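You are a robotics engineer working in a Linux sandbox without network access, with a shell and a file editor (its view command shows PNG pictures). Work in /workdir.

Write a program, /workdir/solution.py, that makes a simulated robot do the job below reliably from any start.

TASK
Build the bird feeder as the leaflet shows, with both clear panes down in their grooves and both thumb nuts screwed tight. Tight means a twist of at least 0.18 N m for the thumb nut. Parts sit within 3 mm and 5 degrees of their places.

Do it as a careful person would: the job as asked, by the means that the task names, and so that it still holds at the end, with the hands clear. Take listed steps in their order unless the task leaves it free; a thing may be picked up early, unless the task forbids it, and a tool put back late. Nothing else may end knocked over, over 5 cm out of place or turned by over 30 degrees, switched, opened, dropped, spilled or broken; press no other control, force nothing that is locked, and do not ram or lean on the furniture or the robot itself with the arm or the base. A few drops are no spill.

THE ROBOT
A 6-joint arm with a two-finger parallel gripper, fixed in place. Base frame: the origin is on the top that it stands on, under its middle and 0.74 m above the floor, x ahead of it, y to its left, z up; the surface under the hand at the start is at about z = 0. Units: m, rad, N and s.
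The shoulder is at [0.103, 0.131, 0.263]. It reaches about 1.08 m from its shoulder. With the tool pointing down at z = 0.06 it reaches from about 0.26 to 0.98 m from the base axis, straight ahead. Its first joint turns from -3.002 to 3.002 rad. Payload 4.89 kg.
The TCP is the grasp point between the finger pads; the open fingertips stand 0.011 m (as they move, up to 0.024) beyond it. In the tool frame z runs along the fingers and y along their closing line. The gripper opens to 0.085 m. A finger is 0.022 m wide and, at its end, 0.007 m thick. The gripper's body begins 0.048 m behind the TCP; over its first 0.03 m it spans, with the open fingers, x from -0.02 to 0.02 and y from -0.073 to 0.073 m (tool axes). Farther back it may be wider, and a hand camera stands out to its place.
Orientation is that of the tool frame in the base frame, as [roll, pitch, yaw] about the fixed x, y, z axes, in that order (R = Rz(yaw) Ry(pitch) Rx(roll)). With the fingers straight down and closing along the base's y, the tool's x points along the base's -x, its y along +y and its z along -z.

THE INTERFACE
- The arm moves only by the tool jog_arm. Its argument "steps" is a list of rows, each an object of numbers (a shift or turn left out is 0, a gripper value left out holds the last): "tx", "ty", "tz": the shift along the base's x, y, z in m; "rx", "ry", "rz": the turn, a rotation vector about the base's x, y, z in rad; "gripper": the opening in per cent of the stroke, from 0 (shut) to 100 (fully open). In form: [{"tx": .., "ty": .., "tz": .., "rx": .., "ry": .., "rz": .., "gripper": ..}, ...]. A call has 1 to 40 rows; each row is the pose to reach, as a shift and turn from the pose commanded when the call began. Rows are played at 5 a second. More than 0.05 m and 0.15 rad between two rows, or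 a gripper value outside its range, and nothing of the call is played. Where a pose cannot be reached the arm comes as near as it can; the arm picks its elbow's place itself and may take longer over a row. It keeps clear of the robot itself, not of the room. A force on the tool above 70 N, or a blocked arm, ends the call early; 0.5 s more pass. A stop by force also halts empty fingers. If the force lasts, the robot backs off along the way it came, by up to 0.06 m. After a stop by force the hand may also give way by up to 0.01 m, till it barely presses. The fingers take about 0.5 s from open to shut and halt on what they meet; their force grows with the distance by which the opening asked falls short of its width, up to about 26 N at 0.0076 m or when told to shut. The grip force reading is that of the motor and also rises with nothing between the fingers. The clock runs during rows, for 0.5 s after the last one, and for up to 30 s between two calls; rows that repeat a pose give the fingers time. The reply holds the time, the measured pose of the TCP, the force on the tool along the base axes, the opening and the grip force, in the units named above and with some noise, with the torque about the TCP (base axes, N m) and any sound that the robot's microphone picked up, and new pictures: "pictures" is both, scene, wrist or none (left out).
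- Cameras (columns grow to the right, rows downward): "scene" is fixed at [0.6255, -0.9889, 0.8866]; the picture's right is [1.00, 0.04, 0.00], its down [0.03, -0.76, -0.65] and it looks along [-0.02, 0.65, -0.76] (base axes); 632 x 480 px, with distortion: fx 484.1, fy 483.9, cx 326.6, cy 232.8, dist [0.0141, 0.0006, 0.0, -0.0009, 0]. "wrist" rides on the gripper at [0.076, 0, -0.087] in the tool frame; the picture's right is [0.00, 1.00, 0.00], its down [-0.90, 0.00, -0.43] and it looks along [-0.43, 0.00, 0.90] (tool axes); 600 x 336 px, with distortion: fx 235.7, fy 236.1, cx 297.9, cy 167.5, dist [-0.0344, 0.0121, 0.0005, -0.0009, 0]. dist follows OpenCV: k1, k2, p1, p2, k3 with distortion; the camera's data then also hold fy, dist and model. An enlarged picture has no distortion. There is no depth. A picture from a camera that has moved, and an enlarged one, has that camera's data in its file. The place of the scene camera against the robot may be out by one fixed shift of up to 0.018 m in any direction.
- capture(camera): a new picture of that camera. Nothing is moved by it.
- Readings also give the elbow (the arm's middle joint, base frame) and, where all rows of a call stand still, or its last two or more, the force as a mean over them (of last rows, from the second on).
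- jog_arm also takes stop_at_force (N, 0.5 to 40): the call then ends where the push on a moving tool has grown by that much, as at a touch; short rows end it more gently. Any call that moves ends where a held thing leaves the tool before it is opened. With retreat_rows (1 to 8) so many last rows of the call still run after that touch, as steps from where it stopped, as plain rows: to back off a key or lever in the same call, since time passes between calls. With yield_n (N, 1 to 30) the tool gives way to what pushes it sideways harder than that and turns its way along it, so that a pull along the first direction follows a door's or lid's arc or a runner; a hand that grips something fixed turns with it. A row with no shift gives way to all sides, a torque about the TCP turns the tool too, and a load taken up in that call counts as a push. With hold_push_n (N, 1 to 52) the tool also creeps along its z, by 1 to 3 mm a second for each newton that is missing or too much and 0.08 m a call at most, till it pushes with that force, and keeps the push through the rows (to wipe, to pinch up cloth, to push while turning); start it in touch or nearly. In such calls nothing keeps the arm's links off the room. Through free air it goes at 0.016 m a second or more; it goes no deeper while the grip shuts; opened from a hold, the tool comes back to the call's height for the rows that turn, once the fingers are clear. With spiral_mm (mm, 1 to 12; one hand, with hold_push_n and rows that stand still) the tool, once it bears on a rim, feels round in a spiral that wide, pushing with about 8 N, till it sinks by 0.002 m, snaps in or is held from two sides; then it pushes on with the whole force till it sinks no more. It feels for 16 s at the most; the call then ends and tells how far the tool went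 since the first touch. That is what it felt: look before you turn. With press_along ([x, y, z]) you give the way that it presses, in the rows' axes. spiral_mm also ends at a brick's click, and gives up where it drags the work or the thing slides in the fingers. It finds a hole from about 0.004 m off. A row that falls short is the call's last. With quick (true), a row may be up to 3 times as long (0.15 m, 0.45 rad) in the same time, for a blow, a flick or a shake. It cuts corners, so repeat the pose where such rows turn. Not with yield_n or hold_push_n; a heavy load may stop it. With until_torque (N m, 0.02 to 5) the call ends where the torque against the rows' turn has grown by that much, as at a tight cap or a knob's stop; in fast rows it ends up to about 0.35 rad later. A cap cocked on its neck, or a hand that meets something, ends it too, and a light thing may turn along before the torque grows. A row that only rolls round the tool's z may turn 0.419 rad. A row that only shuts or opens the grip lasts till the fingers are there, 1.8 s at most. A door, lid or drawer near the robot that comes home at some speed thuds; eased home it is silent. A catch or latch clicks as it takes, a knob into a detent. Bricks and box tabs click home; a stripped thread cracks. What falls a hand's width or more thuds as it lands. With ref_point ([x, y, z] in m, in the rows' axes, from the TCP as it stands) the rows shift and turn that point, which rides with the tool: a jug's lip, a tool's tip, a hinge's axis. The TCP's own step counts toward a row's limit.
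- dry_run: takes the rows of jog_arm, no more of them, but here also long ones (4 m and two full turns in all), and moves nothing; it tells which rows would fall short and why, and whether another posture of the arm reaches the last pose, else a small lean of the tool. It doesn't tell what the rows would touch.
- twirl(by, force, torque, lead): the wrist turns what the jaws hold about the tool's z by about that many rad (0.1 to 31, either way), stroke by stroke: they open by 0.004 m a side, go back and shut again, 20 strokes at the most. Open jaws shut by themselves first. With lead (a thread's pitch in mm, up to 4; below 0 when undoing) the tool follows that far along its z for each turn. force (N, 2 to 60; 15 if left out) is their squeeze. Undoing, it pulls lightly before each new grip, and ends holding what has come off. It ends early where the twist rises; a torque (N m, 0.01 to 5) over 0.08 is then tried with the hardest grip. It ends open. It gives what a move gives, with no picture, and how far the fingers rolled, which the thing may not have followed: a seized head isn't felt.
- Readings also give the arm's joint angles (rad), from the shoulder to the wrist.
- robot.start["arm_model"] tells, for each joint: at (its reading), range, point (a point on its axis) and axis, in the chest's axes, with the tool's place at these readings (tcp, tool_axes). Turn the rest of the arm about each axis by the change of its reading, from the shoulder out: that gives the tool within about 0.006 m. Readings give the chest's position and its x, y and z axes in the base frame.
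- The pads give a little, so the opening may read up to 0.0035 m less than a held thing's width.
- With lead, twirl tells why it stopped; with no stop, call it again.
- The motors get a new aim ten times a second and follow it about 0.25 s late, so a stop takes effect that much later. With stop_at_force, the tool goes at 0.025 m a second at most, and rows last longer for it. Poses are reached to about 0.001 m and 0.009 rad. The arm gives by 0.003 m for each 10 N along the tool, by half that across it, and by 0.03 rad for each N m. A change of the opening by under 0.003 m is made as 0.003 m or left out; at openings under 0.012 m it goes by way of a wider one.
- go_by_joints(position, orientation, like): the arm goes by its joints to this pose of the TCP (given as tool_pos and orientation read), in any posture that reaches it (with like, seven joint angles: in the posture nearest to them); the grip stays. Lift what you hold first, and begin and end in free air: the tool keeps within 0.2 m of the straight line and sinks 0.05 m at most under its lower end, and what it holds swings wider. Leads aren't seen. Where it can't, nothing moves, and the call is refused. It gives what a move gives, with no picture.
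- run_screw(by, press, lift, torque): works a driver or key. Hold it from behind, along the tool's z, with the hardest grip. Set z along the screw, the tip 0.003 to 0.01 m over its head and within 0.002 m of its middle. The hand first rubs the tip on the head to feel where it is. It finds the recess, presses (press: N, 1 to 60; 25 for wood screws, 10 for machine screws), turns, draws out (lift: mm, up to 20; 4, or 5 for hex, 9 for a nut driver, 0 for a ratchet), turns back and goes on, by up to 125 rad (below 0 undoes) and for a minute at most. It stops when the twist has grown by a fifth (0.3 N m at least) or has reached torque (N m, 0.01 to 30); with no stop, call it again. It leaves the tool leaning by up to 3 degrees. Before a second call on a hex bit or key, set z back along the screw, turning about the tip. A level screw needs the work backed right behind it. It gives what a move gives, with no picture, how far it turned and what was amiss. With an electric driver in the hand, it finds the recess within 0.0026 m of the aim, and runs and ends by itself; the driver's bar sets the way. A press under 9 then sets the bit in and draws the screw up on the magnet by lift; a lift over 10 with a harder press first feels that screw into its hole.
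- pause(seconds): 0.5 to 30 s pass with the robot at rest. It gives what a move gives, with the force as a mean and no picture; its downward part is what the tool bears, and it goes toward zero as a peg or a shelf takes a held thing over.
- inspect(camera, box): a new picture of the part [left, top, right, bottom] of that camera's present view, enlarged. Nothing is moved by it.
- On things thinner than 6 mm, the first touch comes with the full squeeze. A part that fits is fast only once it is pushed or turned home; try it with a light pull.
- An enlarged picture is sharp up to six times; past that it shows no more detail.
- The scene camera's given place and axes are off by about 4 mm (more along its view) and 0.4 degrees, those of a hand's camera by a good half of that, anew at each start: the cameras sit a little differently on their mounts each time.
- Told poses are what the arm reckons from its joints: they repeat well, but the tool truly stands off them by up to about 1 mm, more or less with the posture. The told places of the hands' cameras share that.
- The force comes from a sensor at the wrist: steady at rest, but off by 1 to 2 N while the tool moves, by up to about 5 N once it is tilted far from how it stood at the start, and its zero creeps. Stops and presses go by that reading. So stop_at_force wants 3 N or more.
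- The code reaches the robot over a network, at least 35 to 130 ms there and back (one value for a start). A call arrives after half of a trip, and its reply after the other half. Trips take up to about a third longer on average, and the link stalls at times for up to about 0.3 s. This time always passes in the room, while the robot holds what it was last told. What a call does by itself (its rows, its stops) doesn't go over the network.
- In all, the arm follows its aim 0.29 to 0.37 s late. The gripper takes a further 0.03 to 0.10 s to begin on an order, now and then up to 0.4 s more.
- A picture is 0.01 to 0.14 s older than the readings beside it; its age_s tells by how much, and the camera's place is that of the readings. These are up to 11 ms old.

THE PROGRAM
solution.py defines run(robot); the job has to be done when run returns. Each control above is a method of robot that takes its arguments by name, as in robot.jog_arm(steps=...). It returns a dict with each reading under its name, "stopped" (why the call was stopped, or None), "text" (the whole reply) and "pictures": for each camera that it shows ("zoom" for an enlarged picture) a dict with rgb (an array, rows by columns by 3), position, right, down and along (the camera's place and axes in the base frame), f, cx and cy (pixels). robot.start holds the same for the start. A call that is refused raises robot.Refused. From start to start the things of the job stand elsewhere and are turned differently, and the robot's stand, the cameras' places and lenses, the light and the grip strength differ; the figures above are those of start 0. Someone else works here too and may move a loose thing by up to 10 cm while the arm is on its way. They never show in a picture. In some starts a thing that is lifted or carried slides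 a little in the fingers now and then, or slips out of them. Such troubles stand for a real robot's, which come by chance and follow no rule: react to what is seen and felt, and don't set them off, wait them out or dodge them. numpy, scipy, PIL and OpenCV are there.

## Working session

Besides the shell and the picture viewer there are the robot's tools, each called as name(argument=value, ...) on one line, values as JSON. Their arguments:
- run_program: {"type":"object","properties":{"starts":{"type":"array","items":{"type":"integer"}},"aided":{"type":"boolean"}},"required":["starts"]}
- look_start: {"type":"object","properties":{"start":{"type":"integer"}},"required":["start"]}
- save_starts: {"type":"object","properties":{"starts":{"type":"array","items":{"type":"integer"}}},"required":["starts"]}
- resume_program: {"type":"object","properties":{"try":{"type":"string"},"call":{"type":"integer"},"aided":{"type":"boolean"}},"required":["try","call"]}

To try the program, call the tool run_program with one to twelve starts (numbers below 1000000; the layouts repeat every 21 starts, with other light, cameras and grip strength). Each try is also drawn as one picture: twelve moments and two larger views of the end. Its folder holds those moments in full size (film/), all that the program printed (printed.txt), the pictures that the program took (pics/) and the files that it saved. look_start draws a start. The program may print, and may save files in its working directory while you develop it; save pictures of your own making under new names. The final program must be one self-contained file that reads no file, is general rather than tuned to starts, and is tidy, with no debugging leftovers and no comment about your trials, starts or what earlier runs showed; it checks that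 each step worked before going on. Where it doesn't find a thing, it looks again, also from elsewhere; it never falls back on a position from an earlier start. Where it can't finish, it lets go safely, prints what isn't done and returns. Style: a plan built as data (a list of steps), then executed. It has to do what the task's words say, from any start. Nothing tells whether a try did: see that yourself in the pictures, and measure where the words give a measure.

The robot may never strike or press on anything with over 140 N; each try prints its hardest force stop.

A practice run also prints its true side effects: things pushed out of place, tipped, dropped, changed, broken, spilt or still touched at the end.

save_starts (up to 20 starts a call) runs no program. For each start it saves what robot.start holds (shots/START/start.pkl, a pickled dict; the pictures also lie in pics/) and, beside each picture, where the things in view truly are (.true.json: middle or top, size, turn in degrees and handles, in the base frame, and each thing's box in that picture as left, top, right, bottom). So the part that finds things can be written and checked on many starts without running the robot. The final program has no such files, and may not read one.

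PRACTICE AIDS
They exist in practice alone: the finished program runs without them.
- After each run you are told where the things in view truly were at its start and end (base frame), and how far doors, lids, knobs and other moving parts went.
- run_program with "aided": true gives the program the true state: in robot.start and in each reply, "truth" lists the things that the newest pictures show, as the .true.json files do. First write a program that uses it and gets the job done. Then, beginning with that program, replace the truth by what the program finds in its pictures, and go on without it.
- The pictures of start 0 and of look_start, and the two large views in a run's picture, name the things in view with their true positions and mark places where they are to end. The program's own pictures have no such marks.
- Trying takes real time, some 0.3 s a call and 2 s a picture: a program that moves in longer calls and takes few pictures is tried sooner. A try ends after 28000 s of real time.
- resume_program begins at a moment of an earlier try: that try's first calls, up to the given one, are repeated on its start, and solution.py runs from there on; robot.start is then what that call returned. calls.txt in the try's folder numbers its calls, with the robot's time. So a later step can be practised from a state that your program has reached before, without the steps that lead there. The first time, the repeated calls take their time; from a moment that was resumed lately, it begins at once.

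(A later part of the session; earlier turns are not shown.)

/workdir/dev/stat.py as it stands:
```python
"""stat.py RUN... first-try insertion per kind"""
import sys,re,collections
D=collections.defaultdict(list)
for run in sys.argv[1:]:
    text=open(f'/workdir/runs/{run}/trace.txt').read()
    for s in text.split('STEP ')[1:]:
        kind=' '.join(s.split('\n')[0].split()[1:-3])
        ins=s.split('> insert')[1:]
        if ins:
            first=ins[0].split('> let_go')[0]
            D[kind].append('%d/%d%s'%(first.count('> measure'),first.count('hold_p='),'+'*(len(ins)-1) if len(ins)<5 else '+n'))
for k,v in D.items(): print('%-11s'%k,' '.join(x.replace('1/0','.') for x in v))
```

run_program(starts=[53,42,44,46,48,50,52,54,60,64,28,32], aided=true)

```text
start 53: the program ran to its end; ended at 1155 s after 552 calls; force stops 0; side effects: none; picture: runs/026_start53/film.png
truly, at the start (base frame, m): feeder floor middle [0.576, -0.26, 0.085], turned -45.0 degrees; gable middle [0.405, -0.055, 0.061], turned -148.0 degrees; hopper pane middle [0.33, -0.102, 0.044], turned -58.0 degrees; perch middle [0.408, -0.449, 0.02], turned -41.0 degrees; suet peg middle [0.513, -0.505, 0.045], turned -55.0 degrees; suet roll middle [0.648, -0.586, 0.023], turned 117.0 degrees; water dish middle [0.213, -0.235, 0.017], turned -136.0 degrees; sealing washer middle [0.691, -0.754, 0.005], turned 139.0 degrees; gable middle [0.453, -0.025, 0.061], turned -148.0 degrees; hopper pane middle [0.364, -0.081, 0.044], turned -58.0 degrees; perch middle [0.437, -0.416, 0.02], turned -41.0 degrees; suet peg middle [0.553, -0.478, 0.045], turned -55.0 degrees; suet roll middle [0.722, -0.67, 0.023], turned -147.0 degrees; water dish middle [0.253, -0.172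, 0.017], turned -31.0 degrees; sealing washer middle [0.573, -0.666, 0.005], turned -90.0 degrees; seed wedge middle [0.292, -0.32, 0.013], turned -3.0 degrees
truly, at the end (base frame, m): feeder floor middle [0.576, -0.26, 0.085], turned -45.0 degrees; gable middle [0.526, -0.211, 0.073], turned -45.0 degrees; perch middle [0.516, -0.32, 0.036], turned -45.0 degrees; suet peg middle [0.453, -0.201, 0.046], turned -44.0 degrees; suet roll middle [0.698, -0.318, 0.041], turned 126.0 degrees; water dish middle [0.516, -0.138, 0.023], turned -98.0 degrees; sealing washer middle [0.526, -0.211, 0.152], turned 147.0 degrees; gable middle [0.625, -0.309, 0.073], turned 135.0 degrees; perch middle [0.636, -0.199, 0.036], turned -45.0 degrees; suet peg middle [0.698, -0.318, 0.046], turned -40.0 degrees; suet roll middle [0.453, -0.202, 0.041], turned -146.0 degrees; water dish middle [0.635, -0.382, 0.023], turned -1.0 degrees; sealing washer middle [0.625, -0.309, 0.152], turned -74.0 degrees; feeder roof middle [0.576, -0.26, 0.119], turned 135.0 degrees; thumb nut middle [0.526, -0.21, 0.165], turned 23.0 degrees; thumb nut middle [0.625, -0.309, 0.165], turned -117.0 degrees
Trouble with the pane: the pane left the fingers
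left [] t=1155

start 42: the program ran to its end; ended at 1260 s after 610 calls; force stops 0; side effects: none; picture: runs/026_start42/film.png
truly, at the start (base frame, m): feeder floor middle [0.557, -0.267, 0.085], turned -54.0 degrees; gable middle [0.384, 0.002, 0.061], turned -115.0 degrees; hopper pane middle [0.347, -0.079, 0.044], turned -25.0 degrees; perch middle [0.462, -0.499, 0.02], turned -38.0 degrees; suet peg middle [0.632, -0.506, 0.045], turned -65.0 degrees; suet roll middle [0.598, -0.653, 0.023], turned 9.0 degrees; water dish middle [0.291, -0.147, 0.017], turned -50.0 degrees; sealing washer middle [0.356, -0.333, 0.005], turned 8.0 degrees; gable middle [0.408, 0.053, 0.061], turned -115.0 degrees; hopper pane middle [0.364, -0.043, 0.044], turned -25.0 degrees; perch middle [0.49, -0.465, 0.02], turned -38.0 degrees; suet peg middle [0.676, -0.485, 0.045], turned -65.0 degrees; suet roll middle [0.664, -0.606, 0.023], turned 123.0 degrees; water dish middle [0.198, -0.281, 0.017], turned 56.0 degrees; sealing washer middle [0.48, -0.596, 0.005], turned -84.0 degrees; seed wedge middle [0.281, -0.256, 0.013], turned -50.0 degrees
truly, at the end (base frame, m): feeder floor middle [0.556, -0.266, 0.085], turned -54.0 degrees; gable middle [0.598, -0.322, 0.073], turned 127.0 degrees; perch middle [0.488, -0.316, 0.036], turned -54.0 degrees; suet peg middle [0.443, -0.19, 0.046], turned -57.0 degrees; suet roll middle [0.444, -0.19, 0.041], turned 18.0 degrees; water dish middle [0.596, -0.395, 0.023], turned -69.0 degrees; sealing washer middle [0.597, -0.323, 0.152], turned 36.0 degrees; gable middle [0.515, -0.209, 0.073], turned -54.0 degrees; perch middle [0.624, -0.216, 0.036], turned -53.0 degrees; suet peg middle [0.668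, -0.342, 0.046], turned -53.0 degrees; suet roll middle [0.668, -0.342, 0.041], turned 132.0 degrees; water dish middle [0.516, -0.137, 0.023], turned 107.0 degrees; sealing washer middle [0.514, -0.21, 0.152], turned -59.0 degrees; feeder roof middle [0.556, -0.266, 0.119], turned 127.0 degrees; thumb nut middle [0.514, -0.21, 0.165], turned 168.0 degrees; thumb nut middle [0.597, -0.322, 0.165], turned -92.0 degrees
Trouble with the suet roll: the suet roll left the fingers
Trouble with the pane: the pane left the fingers
left [] t=1260

start 44: the program ran to its end; ended at 1029 s after 473 calls; force stops 0; side effects: none; picture: runs/026_start44/film.png
truly, at the start (base frame, m): feeder floor middle [0.536, -0.296, 0.085], turned -42.0 degrees; gable middle [0.315, -0.086, 0.061], turned -104.0 degrees; hopper pane middle [0.293, -0.172, 0.044], turned -14.0 degrees; perch middle [0.393, -0.437, 0.02], turned -54.0 degrees; suet peg middle [0.494, -0.539, 0.045], turned -54.0 degrees; suet roll middle [0.663, -0.505, 0.023], turned -41.0 degrees; water dish middle [0.276, -0.404, 0.017], turned 43.0 degrees; sealing washer middle [0.658, -0.591, 0.005], turned -106.0 degrees; gable middle [0.329, -0.031, 0.061], turned -104.0 degrees; hopper pane middle [0.303, -0.133, 0.044], turned -14.0 degrees; perch middle [0.429, -0.411, 0.02], turned -54.0 degrees; suet peg middle [0.533, -0.51, 0.045], turned -54.0 degrees; suet roll middle [0.606, -0.675, 0.023], turned 12.0 degrees; water dish middle [0.188, -0.196, 0.017], turned 109.0 degrees; sealing washer middle [0.731, -0.25, 0.005], turned 178.0 degrees; seed wedge middle [0.296, -0.332, 0.013], turned -51.0 degrees
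truly, at the end (base frame, m): feeder floor middle [0.535, -0.295, 0.085], turned -42.0 degrees; gable middle [0.587, -0.341, 0.073], turned 138.0 degrees; perch middle [0.479, -0.358, 0.036], turned -42.0 degrees; suet peg middle [0.41, -0.243, 0.046], turned -45.0 degrees; suet roll middle [0.661, -0.347, 0.041], turned -26.0 degrees; water dish middle [0.601, -0.414, 0.023], turned 74.0 degrees; sealing washer middle [0.483, -0.248, 0.152], turned -90.0 degrees; gable middle [0.483, -0.249, 0.073], turned -42.0 degrees; hopper pane middle [0.511, -0.323, 0.068], turned -42.0 degrees; perch middle [0.592, -0.232, 0.036], turned -42.0 degrees; suet peg middle [0.661, -0.346, 0.046], turned -36.0 degrees; suet roll middle [0.41, -0.244, 0.041], turned 12.0 degrees; water dish middle [0.47, -0.176, 0.023], turned -114.0 degrees; sealing washer middle [0.588, -0.342, 0.152], turned -31.0 degrees; seed wedge middle [0.536, -0.295, 0.031], turned -42.0 degrees; feeder roof middle [0.536, -0.295, 0.119], turned 138.0 degrees
left [] t=1029

start 46: the program ran to its end; ended at 1031 s after 453 calls; force stops 0; side effects: none; picture: runs/026_start46/film.png
truly, at the start (base frame, m): feeder floor middle [0.526, -0.285, 0.085], turned -49.0 degrees; gable middle [0.355, -0.056, 0.061], turned -141.0 degrees; hopper pane middle [0.286, -0.112, 0.044], turned -51.0 degrees; perch middle [0.376, -0.441, 0.02], turned -56.0 degrees; suet peg middle [0.481, -0.543, 0.045], turned -36.0 degrees; suet roll middle [0.719, -0.659, 0.023], turned -116.0 degrees; water dish middle [0.238, -0.32, 0.017], turned 139.0 degrees; sealing washer middle [0.657, -0.475, 0.005], turned -14.0 degrees; gable middle [0.399, -0.019, 0.061], turned -141.0 degrees; hopper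 pane middle [0.317, -0.087, 0.044], turned -51.0 degrees; perch middle [0.412, -0.417, 0.02], turned -56.0 degrees; suet peg middle [0.509, -0.504, 0.045], turned -36.0 degrees; suet roll middle [0.629, -0.691, 0.023], turned -43.0 degrees; sealing washer middle [0.639, -0.561, 0.005], turned 46.0 degrees; seed wedge middle [0.3, -0.287, 0.013], turned -46.0 degrees; feeder roof middle [0.832, -0.564, 0.029], turned -56.0 degrees
truly, at the end (base frame, m): feeder floor middle [0.525, -0.284, 0.085], turned -49.0 degrees; gable middle [0.57, -0.338, 0.073], turned 131.0 degrees; perch middle [0.461, -0.34, 0.036], turned -49.0 degrees; suet peg middle [0.407, -0.216, 0.046], turned -28.0 degrees; suet roll middle [0.408, -0.216, 0.041], turned 40.0 degrees; water dish middle [0.574, -0.41, 0.023], turned 178.0 degrees; sealing washer middle [0.571, -0.337, 0.152], turned -12.0 degrees; perch middle [0.589, -0.229, 0.036], turned -49.0 degrees; suet peg middle [0.643, -0.352, 0.046], turned -23.0 degrees; suet roll middle [0.643, -0.352, 0.041], turned -40.0 degrees; water dish middle [0.476, -0.158, 0.023], turned 33.0 degrees; sealing washer middle [0.479, -0.231, 0.152], turned 51.0 degrees; feeder roof middle [0.525, -0.284, 0.119], turned -49.0 degrees; thumb nut middle [0.479, -0.231, 0.165], turned -60.0 degrees; thumb nut middle [0.571, -0.337, 0.165], turned 54.0 degrees; leaflet middle [0.748, -0.103, 0.133], turned -45.0 degrees
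left [] t=1031

start 48: the program ran to its end; ended at 1073 s after 505 calls; force stops 0; side effects: none; picture: runs/026_start48/film.png
truly, at the start (base frame, m): feeder floor middle [0.508, -0.302, 0.085], turned -31.0 degrees; gable middle [0.355, -0.089, 0.061], turned -140.0 degrees; hopper pane middle [0.287, -0.147, 0.044], turned -50.0 degrees; perch middle [0.394, -0.505, 0.02], turned -59.0 degrees; suet peg middle [0.465, -0.61, 0.045], turned -57.0 degrees; suet roll middle [0.565, -0.632, 0.023], turned -163.0 degrees; water dish middle [0.223, -0.418, 0.017], turned 7.0 degrees; sealing washer middle [0.523, -0.677, 0.005], turned -128.0 degrees; gable middle [0.398, -0.052, 0.061], turned -140.0 degrees; hopper pane middle [0.318, -0.121, 0.044], turned -50.0 degrees; perch middle [0.432, -0.483, 0.02], turned -59.0 degrees; suet peg middle [0.505, -0.584, 0.045], turned -57.0 degrees; suet roll middle [0.724, -0.797, 0.023], turned 13.0 degrees; water dish middle [0.225, -0.189, 0.017], turned 118.0 degrees; sealing washer middle [0.598, -0.688, 0.005], turned 152.0 degrees; seed wedge middle [0.306, -0.381, 0.013], turned -56.0 degrees
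truly, at the end (base frame, m): feeder floor middle [0.508, -0.301, 0.085], turned -32.0 degrees; gable middle [0.567, -0.338, 0.073], turned 148.0 degrees; hopper pane middle [0.488, -0.332, 0.068], turned -32.0 degrees; perch middle [0.463, -0.373, 0.036], turned -32.0 degrees; suet peg middle [0.375, -0.272, 0.046], turned -35.0 degrees; suet roll middle [0.64, -0.331, 0.041], turned -149.0 degrees; water dish middle [0.423, -0.196, 0.023], turned 52.0 degrees; sealing washer middle [0.566, -0.338, 0.152], turned -112.0 degrees; gable middle [0.448, -0.265, 0.073], turned -32.0 degrees; perch middle [0.553, -0.23, 0.036], turned -32.0 degrees; suet peg middle [0.64, -0.331, 0.046], turned -44.0 degrees; suet roll middle [0.375, -0.271, 0.041], turned 70.0 degrees; water dish middle [0.593, -0.407, 0.023], turned 128.0 degrees; sealing washer middle [0.449, -0.264, 0.152], turned 164.0 degrees; feeder roof middle [0.507, -0.302, 0.119], turned 148.0 degrees; thumb nut middle [0.567, -0.338, 0.165], turned -98.0 degrees
left [] t=1073

start 50: the program ran to its end; ended at 1001 s after 447 calls; force stops 0; side effects: none; picture: runs/026_start50/film.png
truly, at the start (base frame, m): feeder floor middle [0.527, -0.312, 0.085], turned -45.0 degrees; gable middle [0.343, -0.101, 0.061], turned -159.0 degrees; hopper pane middle [0.26, -0.132, 0.044], turned -69.0 degrees; perch middle [0.392, -0.456, 0.02], turned -49.0 degrees; suet peg middle [0.48, -0.562, 0.045], turned -35.0 degrees; suet roll middle [0.626, -0.698, 0.023], turned -26.0 degrees; water dish middle [0.279, -0.427, 0.017], turned -146.0 degrees; sealing washer middle [0.432, -0.62, 0.005], turned -36.0 degrees; gable middle [0.396, -0.081, 0.061], turned -159.0 degrees; hopper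 pane middle [0.297, -0.118, 0.044], turned -69.0 degrees; perch middle [0.426, -0.427, 0.02], turned -49.0 degrees; suet peg middle [0.508, -0.523, 0.045], turned -35.0 degrees; suet roll middle [0.791, -0.703, 0.023], turned 89.0 degrees; water dish middle [0.171, -0.28, 0.017], turned -63.0 degrees; sealing washer middle [0.75, -0.417, 0.005], turned 134.0 degrees; seed wedge middle [0.265, -0.256, 0.013], turned -38.0 degrees
truly, at the end (base frame, m): feeder floor middle [0.527, -0.31, 0.085], turned -45.0 degrees; gable middle [0.477, -0.26, 0.073], turned -45.0 degrees; hopper pane middle [0.501, -0.336, 0.068], turned -45.0 degrees; perch middle [0.467, -0.371, 0.036], turned -45.0 degrees; suet peg middle [0.404, -0.252, 0.046], turned -37.0 degrees; suet roll middle [0.649, -0.37, 0.041], turned -18.0 degrees; water dish middle [0.585, -0.433, 0.023], turned -105.0 degrees; sealing washer middle [0.478, -0.261, 0.152], turned -15.0 degrees; gable middle [0.576, -0.36, 0.073], turned 135.0 degrees; perch middle [0.587, -0.251, 0.036], turned -45.0 degrees; suet peg middle [0.649, -0.37, 0.046], turned -13.0 degrees; suet roll middle [0.405, -0.251, 0.041], turned 126.0 degrees; water dish middle [0.468, -0.188, 0.023], turned -11.0 degrees; sealing washer middle [0.576, -0.36, 0.152], turned 124.0 degrees; feeder roof middle [0.527, -0.311, 0.119], turned -45.0 degrees; thumb nut middle [0.576, -0.36, 0.165], turned -14.0 degrees
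left [] t=1001

start 52: the program ran to its end; ended at 1065 s after 495 calls; force stops 0; side effects: none; picture: runs/026_start52/film.png
truly, at the start (base frame, m): feeder floor middle [0.552, -0.271, 0.085], turned -47.0 degrees; gable middle [0.351, -0.098, 0.061], turned -127.0 degrees; hopper pane middle [0.298, -0.169, 0.044], turned -37.0 degrees; perch middle [0.389, -0.431, 0.02], turned -57.0 degrees; suet peg middle [0.477, -0.56, 0.045], turned -52.0 degrees; suet roll middle [0.667, -0.546, 0.023], turned -82.0 degrees; water dish middle [0.331, 0.079, 0.017], turned -149.0 degrees; sealing washer middle [0.78, -0.692, 0.005], turned 106.0 degrees; gable middle [0.385, -0.052, 0.061], turned -127.0 degrees; hopper pane middle [0.322, -0.137, 0.044], turned -37.0 degrees; perch middle [0.426, -0.407, 0.02], turned -57.0 degrees; suet peg middle [0.514, -0.53, 0.045], turned -52.0 degrees; suet roll middle [0.568, -0.624, 0.023], turned -158.0 degrees; water dish middle [0.184, -0.187, 0.017], turned -7.0 degrees; sealing washer middle [0.714, -0.648, 0.005], turned 19.0 degrees; seed wedge middle [0.285, -0.273, 0.013], turned -36.0 degrees
truly, at the end (base frame, m): feeder floor middle [0.55, -0.269, 0.085], turned -47.0 degrees; gable middle [0.598, -0.321, 0.073], turned 133.0 degrees; hopper pane middle [0.524, -0.295, 0.068], turned -47.0 degrees; perch middle [0.488, -0.327, 0.036], turned -47.0 degrees; suet peg middle [0.43, -0.206, 0.046], turned -37.0 degrees; suet roll middle [0.67, -0.332, 0.041], turned -62.0 degrees; water dish middle [0.497, -0.146, 0.023], turned 161.0 degrees; sealing washer middle [0.503, -0.218, 0.152], turned 102.0 degrees; gable middle [0.503, -0.218, 0.073], turned -47.0 degrees; perch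 middle [0.613, -0.212, 0.036], turned -47.0 degrees; suet peg middle [0.67, -0.333, 0.046], turned -34.0 degrees; suet roll middle [0.431, -0.206, 0.041], turned -146.0 degrees; water dish middle [0.605, -0.394, 0.023], turned -44.0 degrees; sealing washer middle [0.597, -0.32, 0.152], turned 114.0 degrees; feeder roof middle [0.551, -0.27, 0.119], turned 133.0 degrees; thumb nut middle [0.598, -0.321, 0.165], turned 27.0 degrees
left [] t=1065

start 54: the program ran to its end; ended at 1028 s after 452 calls; force stops 0; side effects: none; picture: runs/026_start54/film.png
truly, at the start (base frame, m): feeder floor middle [0.62, 0.002, 0.085], turned -12.0 degrees; gable middle [0.364, 0.022, 0.061], turned -103.0 degrees; hopper pane middle [0.343, -0.064, 0.044], turned -13.0 degrees; perch middle [0.617, -0.213, 0.02], turned 6.0 degrees; suet peg middle [0.749, -0.218, 0.045], turned -7.0 degrees; suet roll middle [1.072, -0.192, 0.023], turned -119.0 degrees; water dish middle [0.452, -0.255, 0.017], turned -168.0 degrees; sealing washer middle [0.629, -0.271, 0.005], turned -110.0 degrees; gable middle [0.377, 0.077, 0.061], turned -103.0 degrees; hopper pane middle [0.352, -0.025, 0.044], turned -13.0 degrees; perch middle [0.613, -0.169, 0.02], turned 6.0 degrees; suet peg middle [0.755, -0.17, 0.045], turned -7.0 degrees; suet roll middle [0.823, -0.241, 0.023], turned -116.0 degrees; water dish middle [0.17, -0.071, 0.017], turned 37.0 degrees; sealing washer middle [0.873, -0.144, 0.005], turned 166.0 degrees; seed wedge middle [0.454, -0.172, 0.013], turned 7.0 degrees
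truly, at the end (base frame, m): feeder floor middle [0.619, 0.002, 0.085], turned -12.0 degrees; perch middle [0.602, -0.081, 0.036], turned -12.0 degrees; suet peg middle [0.484, -0.015, 0.046], turned -3.0 degrees; suet roll middle [0.485, -0.015, 0.041], turned 5.0 degrees; water dish middle [0.735, -0.069, 0.023], turned -125.0 degrees; sealing washer middle [0.688, -0.012, 0.152], turned -92.0 degrees; gable middle [0.688, -0.012, 0.073], turned 168.0 degrees; perch middle [0.637, 0.085, 0.036], turned -12.0 degrees; suet peg middle [0.753, 0.02, 0.046], turned 12.0 degrees; suet roll middle [0.753, 0.02, 0.041], turned -93.0 degrees; water dish middle [0.502, 0.073, 0.023], turned 79.0 degrees; sealing washer middle [0.551, 0.017, 0.152], turned 175.0 degrees; feeder roof middle [0.62, 0.002, 0.119], turned -12.0 degrees; thumb nut middle [0.55, 0.017, 0.165], turned -117.0 degrees; thumb nut middle [0.687, -0.012, 0.165], turned -109.0 degrees; leaflet middle [0.623, 0.264, 0.133], turned 0.0 degrees
left [] t=1028

start 60: the program ran to its end; ended at 1135 s after 509 calls; force stops 0; side effects: none; picture: runs/026_start60/film.png
truly, at the start (base frame, m): feeder floor middle [0.474, -0.375, 0.085], turned -45.0 degrees; gable middle [0.303, -0.159, 0.061], turned -135.0 degrees; hopper pane middle [0.241, -0.222, 0.044], turned -45.0 degrees; perch middle [0.319, -0.501, 0.02], turned -69.0 degrees; suet peg middle [0.41, -0.618, 0.045], turned -33.0 degrees; suet roll middle [0.571, -0.709, 0.023], turned -117.0 degrees; water dish middle [0.13, -0.332, 0.017], turned -22.0 degrees; sealing washer middle [0.645, -0.752, 0.005], turned -168.0 degrees; gable middle [0.343, -0.118, 0.061], turned -135.0 degrees; hopper pane middle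 [0.269, -0.193, 0.044], turned -45.0 degrees; perch middle [0.36, -0.485, 0.02], turned -69.0 degrees; suet peg middle [0.436, -0.578, 0.045], turned -33.0 degrees; suet roll middle [0.807, -0.736, 0.023], turned 26.0 degrees; water dish middle [0.257, -0.021, 0.017], turned -129.0 degrees; sealing washer middle [0.646, -0.818, 0.005], turned -167.0 degrees; seed wedge middle [0.246, -0.414, 0.013], turned 52.0 degrees
truly, at the end (base frame, m): feeder floor middle [0.473, -0.373, 0.085], turned -45.0 degrees; gable middle [0.522, -0.423, 0.073], turned 135.0 degrees; hopper pane middle [0.448, -0.399, 0.068], turned -45.0 degrees; perch middle [0.412, -0.433, 0.036], turned -45.0 degrees; suet peg middle [0.351, -0.313, 0.046], turned -28.0 degrees; suet roll middle [0.595, -0.432, 0.041], turned -98.0 degrees; water dish middle [0.53, -0.495, 0.023], turned 26.0 degrees; sealing washer middle [0.522, -0.422, 0.152], turned -173.0 degrees; gable middle [0.423, -0.323, 0.073], turned -45.0 degrees; perch middle [0.533, -0.314, 0.036], turned -45.0 degrees; suet peg middle [0.594, -0.433, 0.046], turned -5.0 degrees; suet roll middle [0.351, -0.312, 0.041], turned 33.0 degrees; water dish middle [0.415, -0.249, 0.023], turned -65.0 degrees; sealing washer middle [0.424, -0.322, 0.152], turned -17.0 degrees; feeder roof middle [0.473, -0.373, 0.119], turned -45.0 degrees; thumb nut middle [0.423, -0.323, 0.165], turned 24.0 degrees
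Trouble with the suet roll: the suet roll left the fingers
Trouble with the suet roll: the suet roll left the fingers
left [] t=1135

start 64: the program ran to its end; ended at 1057 s after 469 calls; force stops 0; side effects: none; picture: runs/026_start64/film.png
truly, at the start (base frame, m): feeder floor middle [0.556, -0.264, 0.085], turned -46.0 degrees; gable middle [0.381, -0.084, 0.061], turned -158.0 degrees; hopper pane middle [0.299, -0.118, 0.044], turned -68.0 degrees; perch middle [0.429, -0.451, 0.02], turned -34.0 degrees; suet peg middle [0.634, -0.572, 0.045], turned -14.0 degrees; suet roll middle [0.763, -0.684, 0.023], turned -32.0 degrees; water dish middle [0.235, -0.182, 0.017], turned -32.0 degrees; sealing washer middle [0.641, -0.698, 0.005], turned -20.0 degrees; gable middle [0.434, -0.063, 0.061], turned -158.0 degrees; hopper pane middle [0.336, -0.103, 0.044], turned -68.0 degrees; perch middle [0.454, -0.415, 0.02], turned -34.0 degrees; suet peg middle [0.645, -0.526, 0.045], turned -14.0 degrees; suet roll middle [0.514, -0.547, 0.023], turned -48.0 degrees; water dish middle [0.178, -0.249, 0.017], turned -83.0 degrees; sealing washer middle [0.313, -0.411, 0.005], turned 94.0 degrees; seed wedge middle [0.28, -0.331, 0.013], turned -75.0 degrees
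truly, at the end (base frame, m): feeder floor middle [0.556, -0.262, 0.085], turned -46.0 degrees; gable middle [0.508, -0.212, 0.073], turned -46.0 degrees; perch middle [0.495, -0.321, 0.036], turned -46.0 degrees; suet peg middle [0.435, -0.201, 0.046], turned -10.0 degrees; suet roll middle [0.436, -0.201, 0.041], turned -21.0 degrees; water dish middle [0.613, -0.385, 0.023], turned -20.0 degrees; sealing washer middle [0.508, -0.211, 0.152], turned -13.0 degrees; gable middle [0.605, -0.313, 0.073], turned 134.0 degrees; perch middle [0.617, -0.204, 0.036], turned -46.0 degrees; suet peg middle [0.677, -0.324, 0.046], turned -13.0 degrees; suet roll middle [0.677, -0.324, 0.041], turned -30.0 degrees; water dish middle [0.501, -0.139, 0.023], turned -42.0 degrees; sealing washer middle [0.604, -0.312, 0.152], turned 126.0 degrees; feeder roof middle [0.556, -0.262, 0.119], turned -46.0 degrees; thumb nut middle [0.604, -0.313, 0.165], turned 30.0 degrees; thumb nut middle [0.508, -0.212, 0.165], turned -159.0 degrees
left [] t=1057

start 28: the program ran to its end; ended at 1225 s after 581 calls; force stops 0; side effects: none; picture: runs/026_start28/film.png
truly, at the start (base frame, m): feeder floor middle [0.519, -0.328, 0.085], turned -42.0 degrees; gable middle [0.351, -0.044, 0.061], turned -127.0 degrees; hopper pane middle [0.297, -0.115, 0.044], turned -37.0 degrees; perch middle [0.375, -0.49, 0.02], turned -31.0 degrees; suet peg middle [0.447, -0.584, 0.045], turned -55.0 degrees; suet roll middle [0.541, -0.665, 0.023], turned 5.0 degrees; water dish middle [0.16, -0.329, 0.017], turned 178.0 degrees; sealing washer middle [0.616, -0.773, 0.005], turned -12.0 degrees; gable middle [0.385, 0.001, 0.061], turned -127.0 degrees; hopper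 pane middle [0.321, -0.083, 0.044], turned -37.0 degrees; perch middle [0.397, -0.452, 0.02], turned -31.0 degrees; suet peg middle [0.486, -0.557, 0.045], turned -55.0 degrees; suet roll middle [0.668, -0.73, 0.023], turned 53.0 degrees; water dish middle [0.253, -0.201, 0.017], turned -27.0 degrees; sealing washer middle [0.67, -0.469, 0.005], turned -88.0 degrees; seed wedge middle [0.288, -0.309, 0.013], turned -54.0 degrees
truly, at the end (base frame, m): feeder floor middle [0.517, -0.326, 0.085], turned -43.0 degrees; gable middle [0.569, -0.374, 0.073], turned 138.0 degrees; perch middle [0.46, -0.389, 0.036], turned -42.0 degrees; suet peg middle [0.393, -0.273, 0.046], turned -41.0 degrees; suet roll middle [0.642, -0.38, 0.041], turned 12.0 degrees; water dish middle [0.454, -0.207, 0.023], turned -149.0 degrees; sealing washer middle [0.466, -0.28, 0.152], turned -20.0 degrees; gable middle [0.466, -0.279, 0.073], turned -43.0 degrees; perch middle [0.575, -0.264, 0.036], turned -42.0 degrees; suet peg middle [0.642, -0.38, 0.046], turned -32.0 degrees; suet roll middle [0.392, -0.273, 0.041], turned -156.0 degrees; water dish middle [0.581, -0.447, 0.023], turned 98.0 degrees; sealing washer middle [0.57, -0.374, 0.152], turned -78.0 degrees; feeder roof middle [0.518, -0.327, 0.119], turned -42.0 degrees; thumb nut middle [0.569, -0.374, 0.165], turned 59.0 degrees; thumb nut middle [0.466, -0.279, 0.165], turned -92.0 degrees
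Trouble with the water dish: the water dish left the fingers
Trouble with the suet roll: the suet roll left the fingers
left [] t=1225

start 32: the program ran to its end; ended at 1134 s after 460 calls; force stops 0; side effects: none; picture: runs/026_start32/film.png
truly, at the start (base frame, m): feeder floor middle [0.576, -0.26, 0.085], turned -45.0 degrees; gable middle [0.405, -0.055, 0.061], turned -148.0 degrees; hopper pane middle [0.33, -0.102, 0.044], turned -58.0 degrees; perch middle [0.408, -0.449, 0.02], turned -41.0 degrees; suet peg middle [0.513, -0.505, 0.045], turned -55.0 degrees; suet roll middle [0.648, -0.586, 0.023], turned 117.0 degrees; water dish middle [0.213, -0.235, 0.017], turned -136.0 degrees; sealing washer middle [0.691, -0.754, 0.005], turned 139.0 degrees; gable middle [0.453, -0.025, 0.061], turned -148.0 degrees; hopper pane middle [0.364, -0.081, 0.044], turned -58.0 degrees; perch middle [0.437, -0.416, 0.02], turned -41.0 degrees; suet peg middle [0.553, -0.478, 0.045], turned -55.0 degrees; suet roll middle [0.722, -0.67, 0.023], turned -147.0 degrees; water dish middle [0.253, -0.172, 0.017], turned -31.0 degrees; sealing washer middle [0.573, -0.666, 0.005], turned -90.0 degrees; seed wedge middle [0.292, -0.32, 0.013], turned -3.0 degrees
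truly, at the end (base frame, m): feeder floor middle [0.575, -0.258, 0.085], turned -45.0 degrees; gable middle [0.526, -0.209, 0.073], turned -45.0 degrees; hopper pane middle [0.55, -0.284, 0.068], turned -45.0 degrees; perch middle [0.515, -0.319, 0.036], turned -45.0 degrees; suet peg middle [0.452, -0.2, 0.046], turned -42.0 degrees; suet roll middle [0.697, -0.317, 0.041], turned 125.0 degrees; water dish middle [0.516, -0.137, 0.023], turned -90.0 degrees; sealing washer middle [0.525, -0.209, 0.152], turned 153.0 degrees; gable middle [0.625, -0.307, 0.073], turned 135.0 degrees; perch middle [0.635, -0.198, 0.036], turned -45.0 degrees; suet peg middle [0.697, -0.317, 0.046], turned -46.0 degrees; suet roll middle [0.452, -0.2, 0.041], turned -148.0 degrees; water dish middle [0.634, -0.381, 0.023], turned -7.0 degrees; sealing washer middle [0.625, -0.307, 0.152], turned -68.0 degrees; seed wedge middle [0.574, -0.258, 0.031], turned -45.0 degrees; feeder roof middle [0.575, -0.258, 0.119], turned 135.0 degrees
left [] t=1134
```

```bash
cd /workdir; python3 dev/stat.py 026_start{53,42,44,46,48,50,52,54,60,64,28,32} 2>&1 | tail -40; python3 dev/sum.py 026_start{53,42,44,46,48,50,52,54,60,64,28,32} 2>&1 | cut -c1-260 | head -80; ls runs/026_start53
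```

```text
seed wedge  . . . . . . . . . . . .
perch       . . . . . . . . . . . . . . . . . . . . . . . .
water dish  . . . . . . . . . . . . . . . . . . . . . . . .
suet peg    . . . . . . . . . . . 2/1 . 2/1 . . . . . . . 2/1 . .
suet roll   . . . . . . . . . . . . . . . . . . . . . . . .
gable       . . 2/0 . . . . . . . . . . . . . . . . . . . . .
pane        . 3/0 3/0 . . . . . . . . . 3/0 . . . . . . . . . . .
roof        . . . . 2/1 3/0 . . . . 3/0 .
washer      . 2/1 . 2/1 2/1 . . . 2/1 2/1 . . . 2/1 2/1 . . . . 2/1 . . . .
thumb nut   . . . . . . . . . . . . . . . . . . . . . . . .
== 026_start53 cpu ['37', '15']
  0 seed wedge call 28 t=28 |c 1.5 1.5 |si 0.09 0.96 |hand 0.96 |fl 0.81 ov 0.74 |feel 0 |ck 0.97 off 0.8 sight gone seed wedge
  5 suet peg call 158 t=244 |c 0.0 |si 0.89 |hand 0.98 |fl 0.78 ov 0.87 |feel 0 |ck 0.94 off 1.6
  12 pane call 325 t=502 |c 0.8 0.8 |si 0.81 0.78 |hand 0.91 0.89 0.93 |fl 0.69 ov 0.77 |feel 0 |ck 1.00 off 0.7 advance: the pane left the fingers
  13 roof call 422 t=658 |c 3.4 |si 0.89 |hand 0.9 |fl 0.00 ov 0.79 |feel 0 |ck 0.88 off 0.6
  15 washer call 467 t=724 |c 3.9 |si 0.97 |hand 0.75 0.81 |fl 0.74 ov 0.85 |feel 1 |ck 0.95 off 0.6
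  17 thumb nut call 518 t=952 |c 0.0 |si 0.85 |hand 0.89 |fl 0.66 ov 0.90 |feel 0 |ck 0.86 off 0.6
== 026_start42 cpu ['38', '8', '8']
  5 suet peg call 138 t=220 |c 0.0 |si 0.9 |hand 0.98 |fl 0.86 ov 0.85 |feel 0 |ck 0.95 off 1.7
  8 suet roll call 201 t=307 |c 0.0 2.2 0.0 |si 0.0 0.96 0.97 |hand 0.94 |fl 0.78 ov 0.82 |feel 0 |ck 0.92 off 0.5 sight gone suet roll advance: the suet roll left the fingers
  9 gable call 291 t=463 |c 0.4 |si 0.95 |hand 0.91 0.94 |fl 0.82 ov 0.79 |feel 0 |ck 0.93 off 0.4
  11 pane call 340 t=544 |c 1.2 0.9 0.9 0.8 |si 0.83 0.56 0.95 0.94 |hand 0.8 0.93 0.93 |fl 0.78 ov 0.78 |feel 0 |ck 1.00 off 0.4 sight gone pane > shows advance: the pane left the fingers
  15 washer call 524 t=818 |c 0.0 |si 0.97 |hand 0.77 0.9 |fl 0.85 ov 0.82 |feel 1 |ck 0.90 off 0.6
== 026_start44 cpu ['40']
  14 washer call 333 t=515 |c 0.0 2.8 |si 0.01 0.77 |hand 0.82 0.89 |fl 0.73 ov 0.77 |feel 1 |ck 0.93 off 0.8 sight gone washer
  16 thumb nut call 400 t=615 |c 2.3 |si 0.87 |hand 0.9 |fl 0.61 ov 0.83 |feel 0 |ck 0.88 off 8.1
  17 thumb nut call 431 t=811 |c 6.9 |si 0.87 |hand 0.82 |fl 0.66 ov 0.86 |feel 0 |ck 0.81 off 7.4
== 026_start46 cpu ['39']
  2 perch call 72 t=124 |c 0.1 |si 0.97 |hand 0.98 |fl 0.90 ov 0.81 |feel 0 |ck 0.96 off 1.8
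  5 suet peg call 137 t=217 |c 0.0 |si 0.89 |hand 0.99 |fl 0.89 ov 0.90 |feel 0 |ck 0.91 off 1.6
== 026_start48 cpu ['35', '8']
  5 suet peg call 137 t=213 |c 0.0 |si 0.88 |hand 0.99 |fl 0.79 ov 0.85 |feel 0 |ck 0.93 off 1.9
  13 roof call 338 t=520 |c 3.9 |si 0.91 |hand 0.91 0.91 |fl 0.00 ov 0.82 |feel 1 |ck 0.90 off 0.4
  14 washer call 366 t=565 |c 0.0 |si 0.97 |hand 0.78 0.93 |fl 0.85 ov 0.83 |feel 1 |ck 0.96 off 0.7
  15 washer call 393 t=604 |c 0.0 |si 0.97 |hand 0.77 0.9 |fl 0.80 ov 0.85 |feel 1 |ck 0.94 off 0.8
  16 thumb nut call 420 t=642 |c 0.0 0.7 |si 0.05 0.61 |hand 0.85 |fl 0.83 ov 0.78 |feel 0 |ck 0.89 off 8.4 sight gone thumb nut
== 026_start50 cpu ['39']
  6 suet peg call 157 t=244 |c 0.0 |si 0.9 |hand 0.99 0.93 |fl 0.78 ov 0.73 |feel 1 |ck 0.92 off 1.3
  8 suet roll call 204 t=314 |c 3.6 |si 0.92 |hand 0.79 |fl 0.68 ov 0.79 |feel 0 |ck 0.93 off 0.5
  11 pane call 270 t=432 |c 1.5 |si 0.59 |hand 0.91 |fl 0.81 ov 0.81 |feel 0 |ck 1.00 off 0.7
  12 pane call 293 t=470 |c 2.7 |si 0.54 |hand 0.9 |fl 0.79 ov 0.87 |feel 0 |ck 1.00 off 0.4
  13 roof call 315 t=504 |c 0.0 |si 0.91 |hand 0.95 0.94 0.94 |fl 0.93 ov 0.81 |feel 0 |ck 0.90 off 0.5
  17 thumb nut call 413 t=796 |c 0.0 |si 0.84 |hand 0.93 |fl 0.67 ov 0.85 |feel 0 |ck 0.88 off 0.6
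== 026_start52 cpu ['39']
  6 suet peg call 158 t=247 |c 0.0 |si 0.91 |hand 0.98 0.92 |fl 0.80 ov 0.79 |feel 1 |ck 0.90 off 2.0
  11 pane call 273 t=425 |c 1.3 |si 0.67 |hand 0.83 0.97 0.97 |fl 0.71 ov 0.82 |feel 0 |ck 1.00 off 0.6
  14 washer call 362 t=557 |c 3.0 2.9 |si 0.01 0.85 |hand 0.75 |fl 0.68 ov 0.78 |feel 0 |ck 0.93 off 0.7 sight gone washer
  15 washer call 402 t=617 |c 5.4 |si 0.98 |hand 0.78 0.92 |fl 0.72 ov 0.74 |feel 1 |ck 0.94 off 0.7
  17 thumb nut call 453 t=846 |c 2.5 |si 0.87 |hand 0.86 |fl 0.75 ov 0.83 |feel 0 |ck 0.88 off 8.1
== 026_start54 cpu ['38']
  5 suet peg call 138 t=224 |c 0.0 |si 0.88 |hand 0.96 |fl 0.81 ov 0.76 |feel 0 |ck 0.92 off 1.6
  13 roof call 314 t=504 |c 7.1 |si 0.98 |hand 0.89 |fl 0.00 ov 0.82 |feel 0 |ck 0.83 off 0.6
  14 washer call 337 t=538 |c 0.0 |si 0.96 |hand 0.82 0.83 |fl 0.75 ov 0.78 |feel 1 |ck 0.94 off 0.8
  17 thumb nut call 409 t=804 |c 2.0 |si 0.71 |hand 0.85 |fl 0.66 ov 0.83 |feel 0 |ck 0.87 off 7.9
== 026_start60 cpu ['38']
  7 suet roll call 180 t=286 |c 0.0 0.0 |si 0.96 0.96 |hand 0.95 |fl 0.77 ov 0.76 |feel 0 |ck 0.93 off 0.6 advance: the suet roll left the fingers
  8 suet roll call 237 t=379 |c 5.6 0.0 |si 0.83 0.95 |hand 0.95 |fl 0.77 ov 0.75 |feel 0 |ck 0.90 off 0.6 advance: the suet roll left the fingers
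  15 washer call 428 t=698 |c 5.4 |si 0.97 |hand 0.67 |fl 0.87 ov 0.82 |feel 0 |ck 0.93 off 0.5
== 026_start64 cpu ['40']
  15 washer call 383 t=610 |c 0.9 |si 0.98 |hand 0.82 0.85 |fl 0.79 ov 0.70 |feel 1 |ck 0.93 off 0.5
== 026_start28 cpu ['38', '8', '8']
  3 water dish call 94 t=150 |c 1.0 4.3 4.3 4.2 |si 0.9 0.6 0.9 0.71 |hand 0.85 |fl 0.80 ov 0.82 |feel 0 |ck 0.89 off 1.0 advance: the water dish left the fingers
  4 water dish call 164 t=252 |c 0.0 0.0 |si 0.05 0.84 |hand 0.81 |fl 0.86 ov 0.83 |feel 0 |ck 0.94 off 0.5 sight gone water dish
  6 suet peg call 239 t=370 |c 0.0 |si 0.9 |hand 0.98 0.95 |fl 0.82 ov 0.78 |feel 1 |ck 0.93 off 0.9
  7 suet roll call 266 t=421 |c 0.0 0.0 |si 0.95 0.96 |hand 0.91 |fl 0.77 ov 0.76 |feel 0 |ck 0.85 off 0.3 advance: the suet roll left the fingers
  13 roof call 448 t=720 |c 2.2 |si 0.94 |hand 0.89 0.89 0.88 |fl 0.00 ov 0.83 |feel 0 |ck 0.89 off 0.9
== 026_start32 cpu ['37', '8']
  4 water dish call 116 t=185 |c 0.9 0.8 |si 0.02 0.91 |hand 0.83 |fl 0.78 ov 0.78 |feel 0 |ck 0.95 off 0.8 sight gone water dish
calls.txt
film
film.png
log.pkl
pics
printed.txt
solution.py
trace.txt
```

View /workdir/runs/026_start53/film.png

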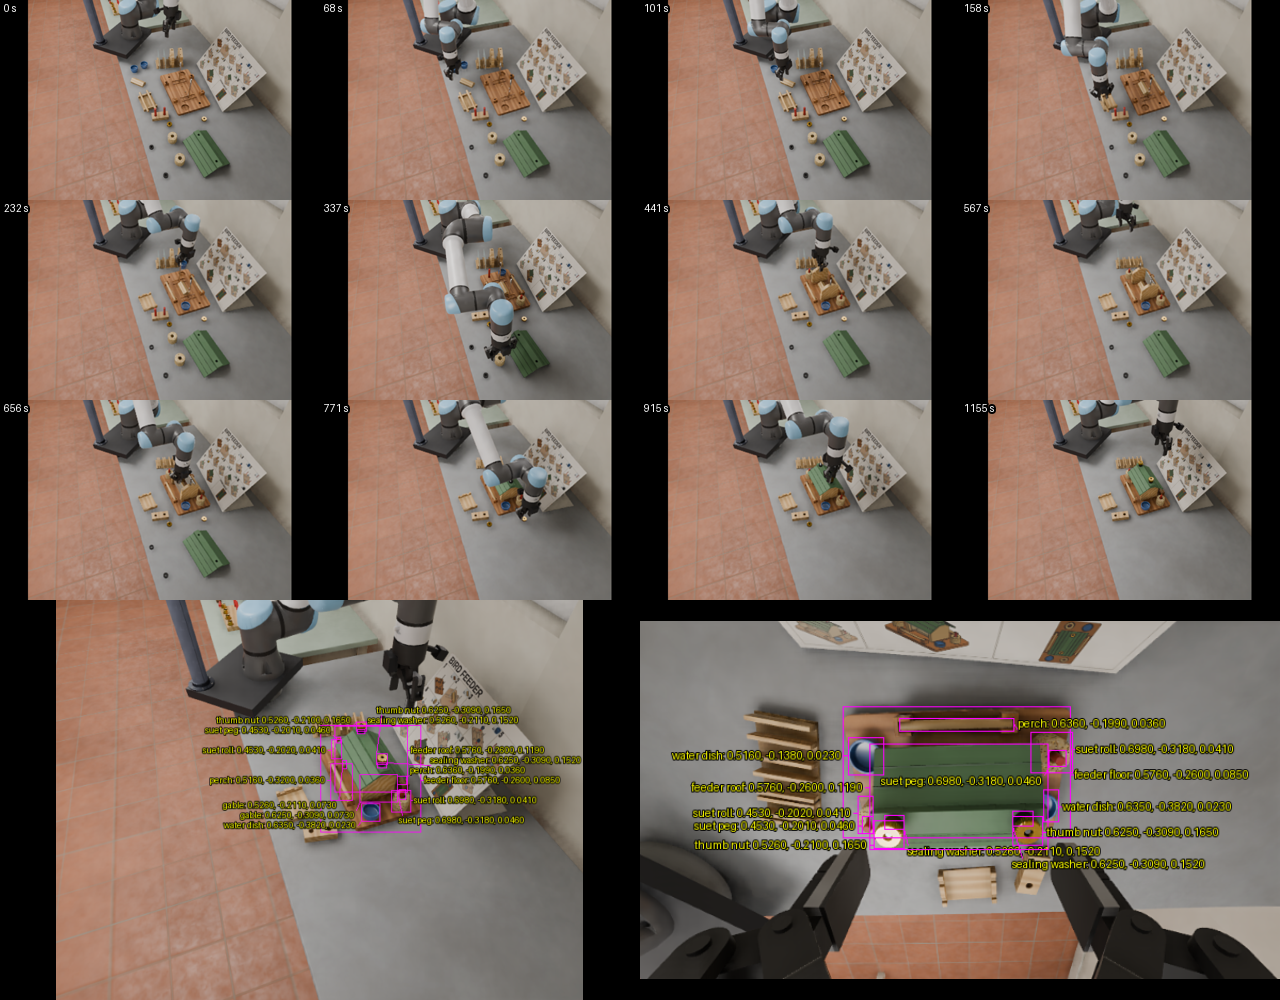

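```bash
cd /workdir; grep -h "twirl n" runs/026_start53/trace.txt runs/026_start44/trace.txt | cut -c1-620; grep -ih -o "sound[^|]*" runs/026_*/trace.txt runs/025_*/trace.txt | sort | uniq -c | sort -rn | head; grep -h "twirl n" runs/026_*/trace.txt runs/025_*/trace.txt | grep STOP | grep -o "tq=[^]]*]" | sort | uniq -c | sort -rn | head -5
```

```text
   #511 twirl n=0 by=25.0,force=30,torque=0.25,lead=1.25 d=[0 0 0] t=852 at [ 626.7 -309.4  190.5] F=[ 0.3 -0.3  0.1] tq=[0.02, 0.05, 0.03] gap=40.4 g=0 fingers rolled: 18.326 | strokes: 7
   #512 twirl n=0 by=25.0,force=30,torque=0.25,lead=1.25 d=[0 0 0] t=916 at [ 626.1 -309.3  188. ] F=[ 0.1 -0.4  0.6] tq=[0.07, 0.02, 0.0] gap=40.4 g=0 fingers rolled: 15.708 | strokes: 6
   #513 twirl n=0 by=25.0,force=30,torque=0.25,lead=1.25 d=[0 0 0] t=950 at [ 626.6 -309.3  186.6] F=[-0.3 -0.8  0.4] tq=[0.11, -0.02, 0.03] gap=40.4 g=0 STOP fingers rolled: 3.543 | strokes: 4 | stopped: the twist at the wrist rose to the torque asked for
   #535 twirl n=0 by=25.0,force=30,torque=0.25,lead=1.25 d=[0 0 0] t=1040 at [ 527.2 -211.   191. ] F=[ 0.4  0.  -0.2] tq=[-0.01, 0.07, 0.02] gap=40.4 g=0 fingers rolled: 18.326 | strokes: 7
   #536 twirl n=0 by=25.0,force=30,torque=0.25,lead=1.25 d=[0 0 0] t=1103 at [ 526.3 -210.6  188.6] F=[-0.6  0.1  0.7] tq=[-0.04, -0.09, 0.03] gap=40.4 g=0 fingers rolled: 15.708 | strokes: 6
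   #537 twirl n=0 by=25.0,force=30,torque=0.25,lead=1.25 d=[0 0 0] t=1137 at [ 526.6 -210.5  187.6] F=[ 0.1 -0.7  0.3] tq=[0.08, 0.01, 0.01] gap=39.6 g=0 STOP fingers rolled: 3.543 | strokes: 4 | stopped: the twist at the wrist rose to the torque asked for
   #425 twirl n=0 by=25.0,force=30,torque=0.25,lead=1.25 d=[0 0 0] t=714 at [ 588.4 -342.5  190.1] F=[ 0.2 -0.5  0.3] tq=[0.09, 0.02, 0.01] gap=40.8 g=0 fingers rolled: 18.326 | strokes: 7
   #426 twirl n=0 by=25.0,force=30,torque=0.25,lead=1.25 d=[0 0 0] t=776 at [ 588.6 -342.6  187.1] F=[-0.6 -0.3 -0.4] tq=[0.05, -0.09, 0.01] gap=40.8 g=0 fingers rolled: 15.708 | strokes: 6
   #427 twirl n=0 by=25.0,force=30,torque=0.25,lead=1.25 d=[0 0 0] t=810 at [ 588.5 -342.6  186.3] F=[-0.2 -0.4  0. ] tq=[0.07, -0.03, -0.01] gap=40.5 g=0 STOP fingers rolled: 3.543 | strokes: 4 | stopped: the twist at the wrist rose to the torque asked for
   #457 twirl n=0 by=25.0,force=30,torque=0.25,lead=1.25 d=[0 0 0] t=916 at [ 483.3 -248.9  189.3] F=[-0.5  0.1 -0.2] tq=[0.01, -0.07, 0.0] gap=40.8 g=0 fingers rolled: 18.326 | strokes: 7
   #458 twirl n=0 by=25.0,force=30,torque=0.25,lead=1.25 d=[0 0 0] t=978 at [ 483.3 -248.9  186. ] F=[-0.4  0.1 -0.5] tq=[-0.02, -0.06, 0.0] gap=40.5 g=0 fingers rolled: 15.708 | strokes: 6
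   #459 twirl n=0 by=25.0,force=30,torque=0.25,lead=1.25 d=[0 0 0] t=1012 at [ 483.7 -249.   184.5] F=[-0.3  0.4  0.6] tq=[-0.04, -0.04, 0.0] gap=39.4 g=0 STOP fingers rolled: 3.543 | strokes: 4 | stopped: the twist at the wrist rose to the torque asked for
      1 tq=[0.19, -0.03, -0.01]
      1 tq=[0.16, 0.05, -0.02]
      1 tq=[0.15, 0.12, 0.0]
      1 tq=[0.14, 0.06, 0.03]
      1 tq=[0.13, 0.13, -0.03]
```

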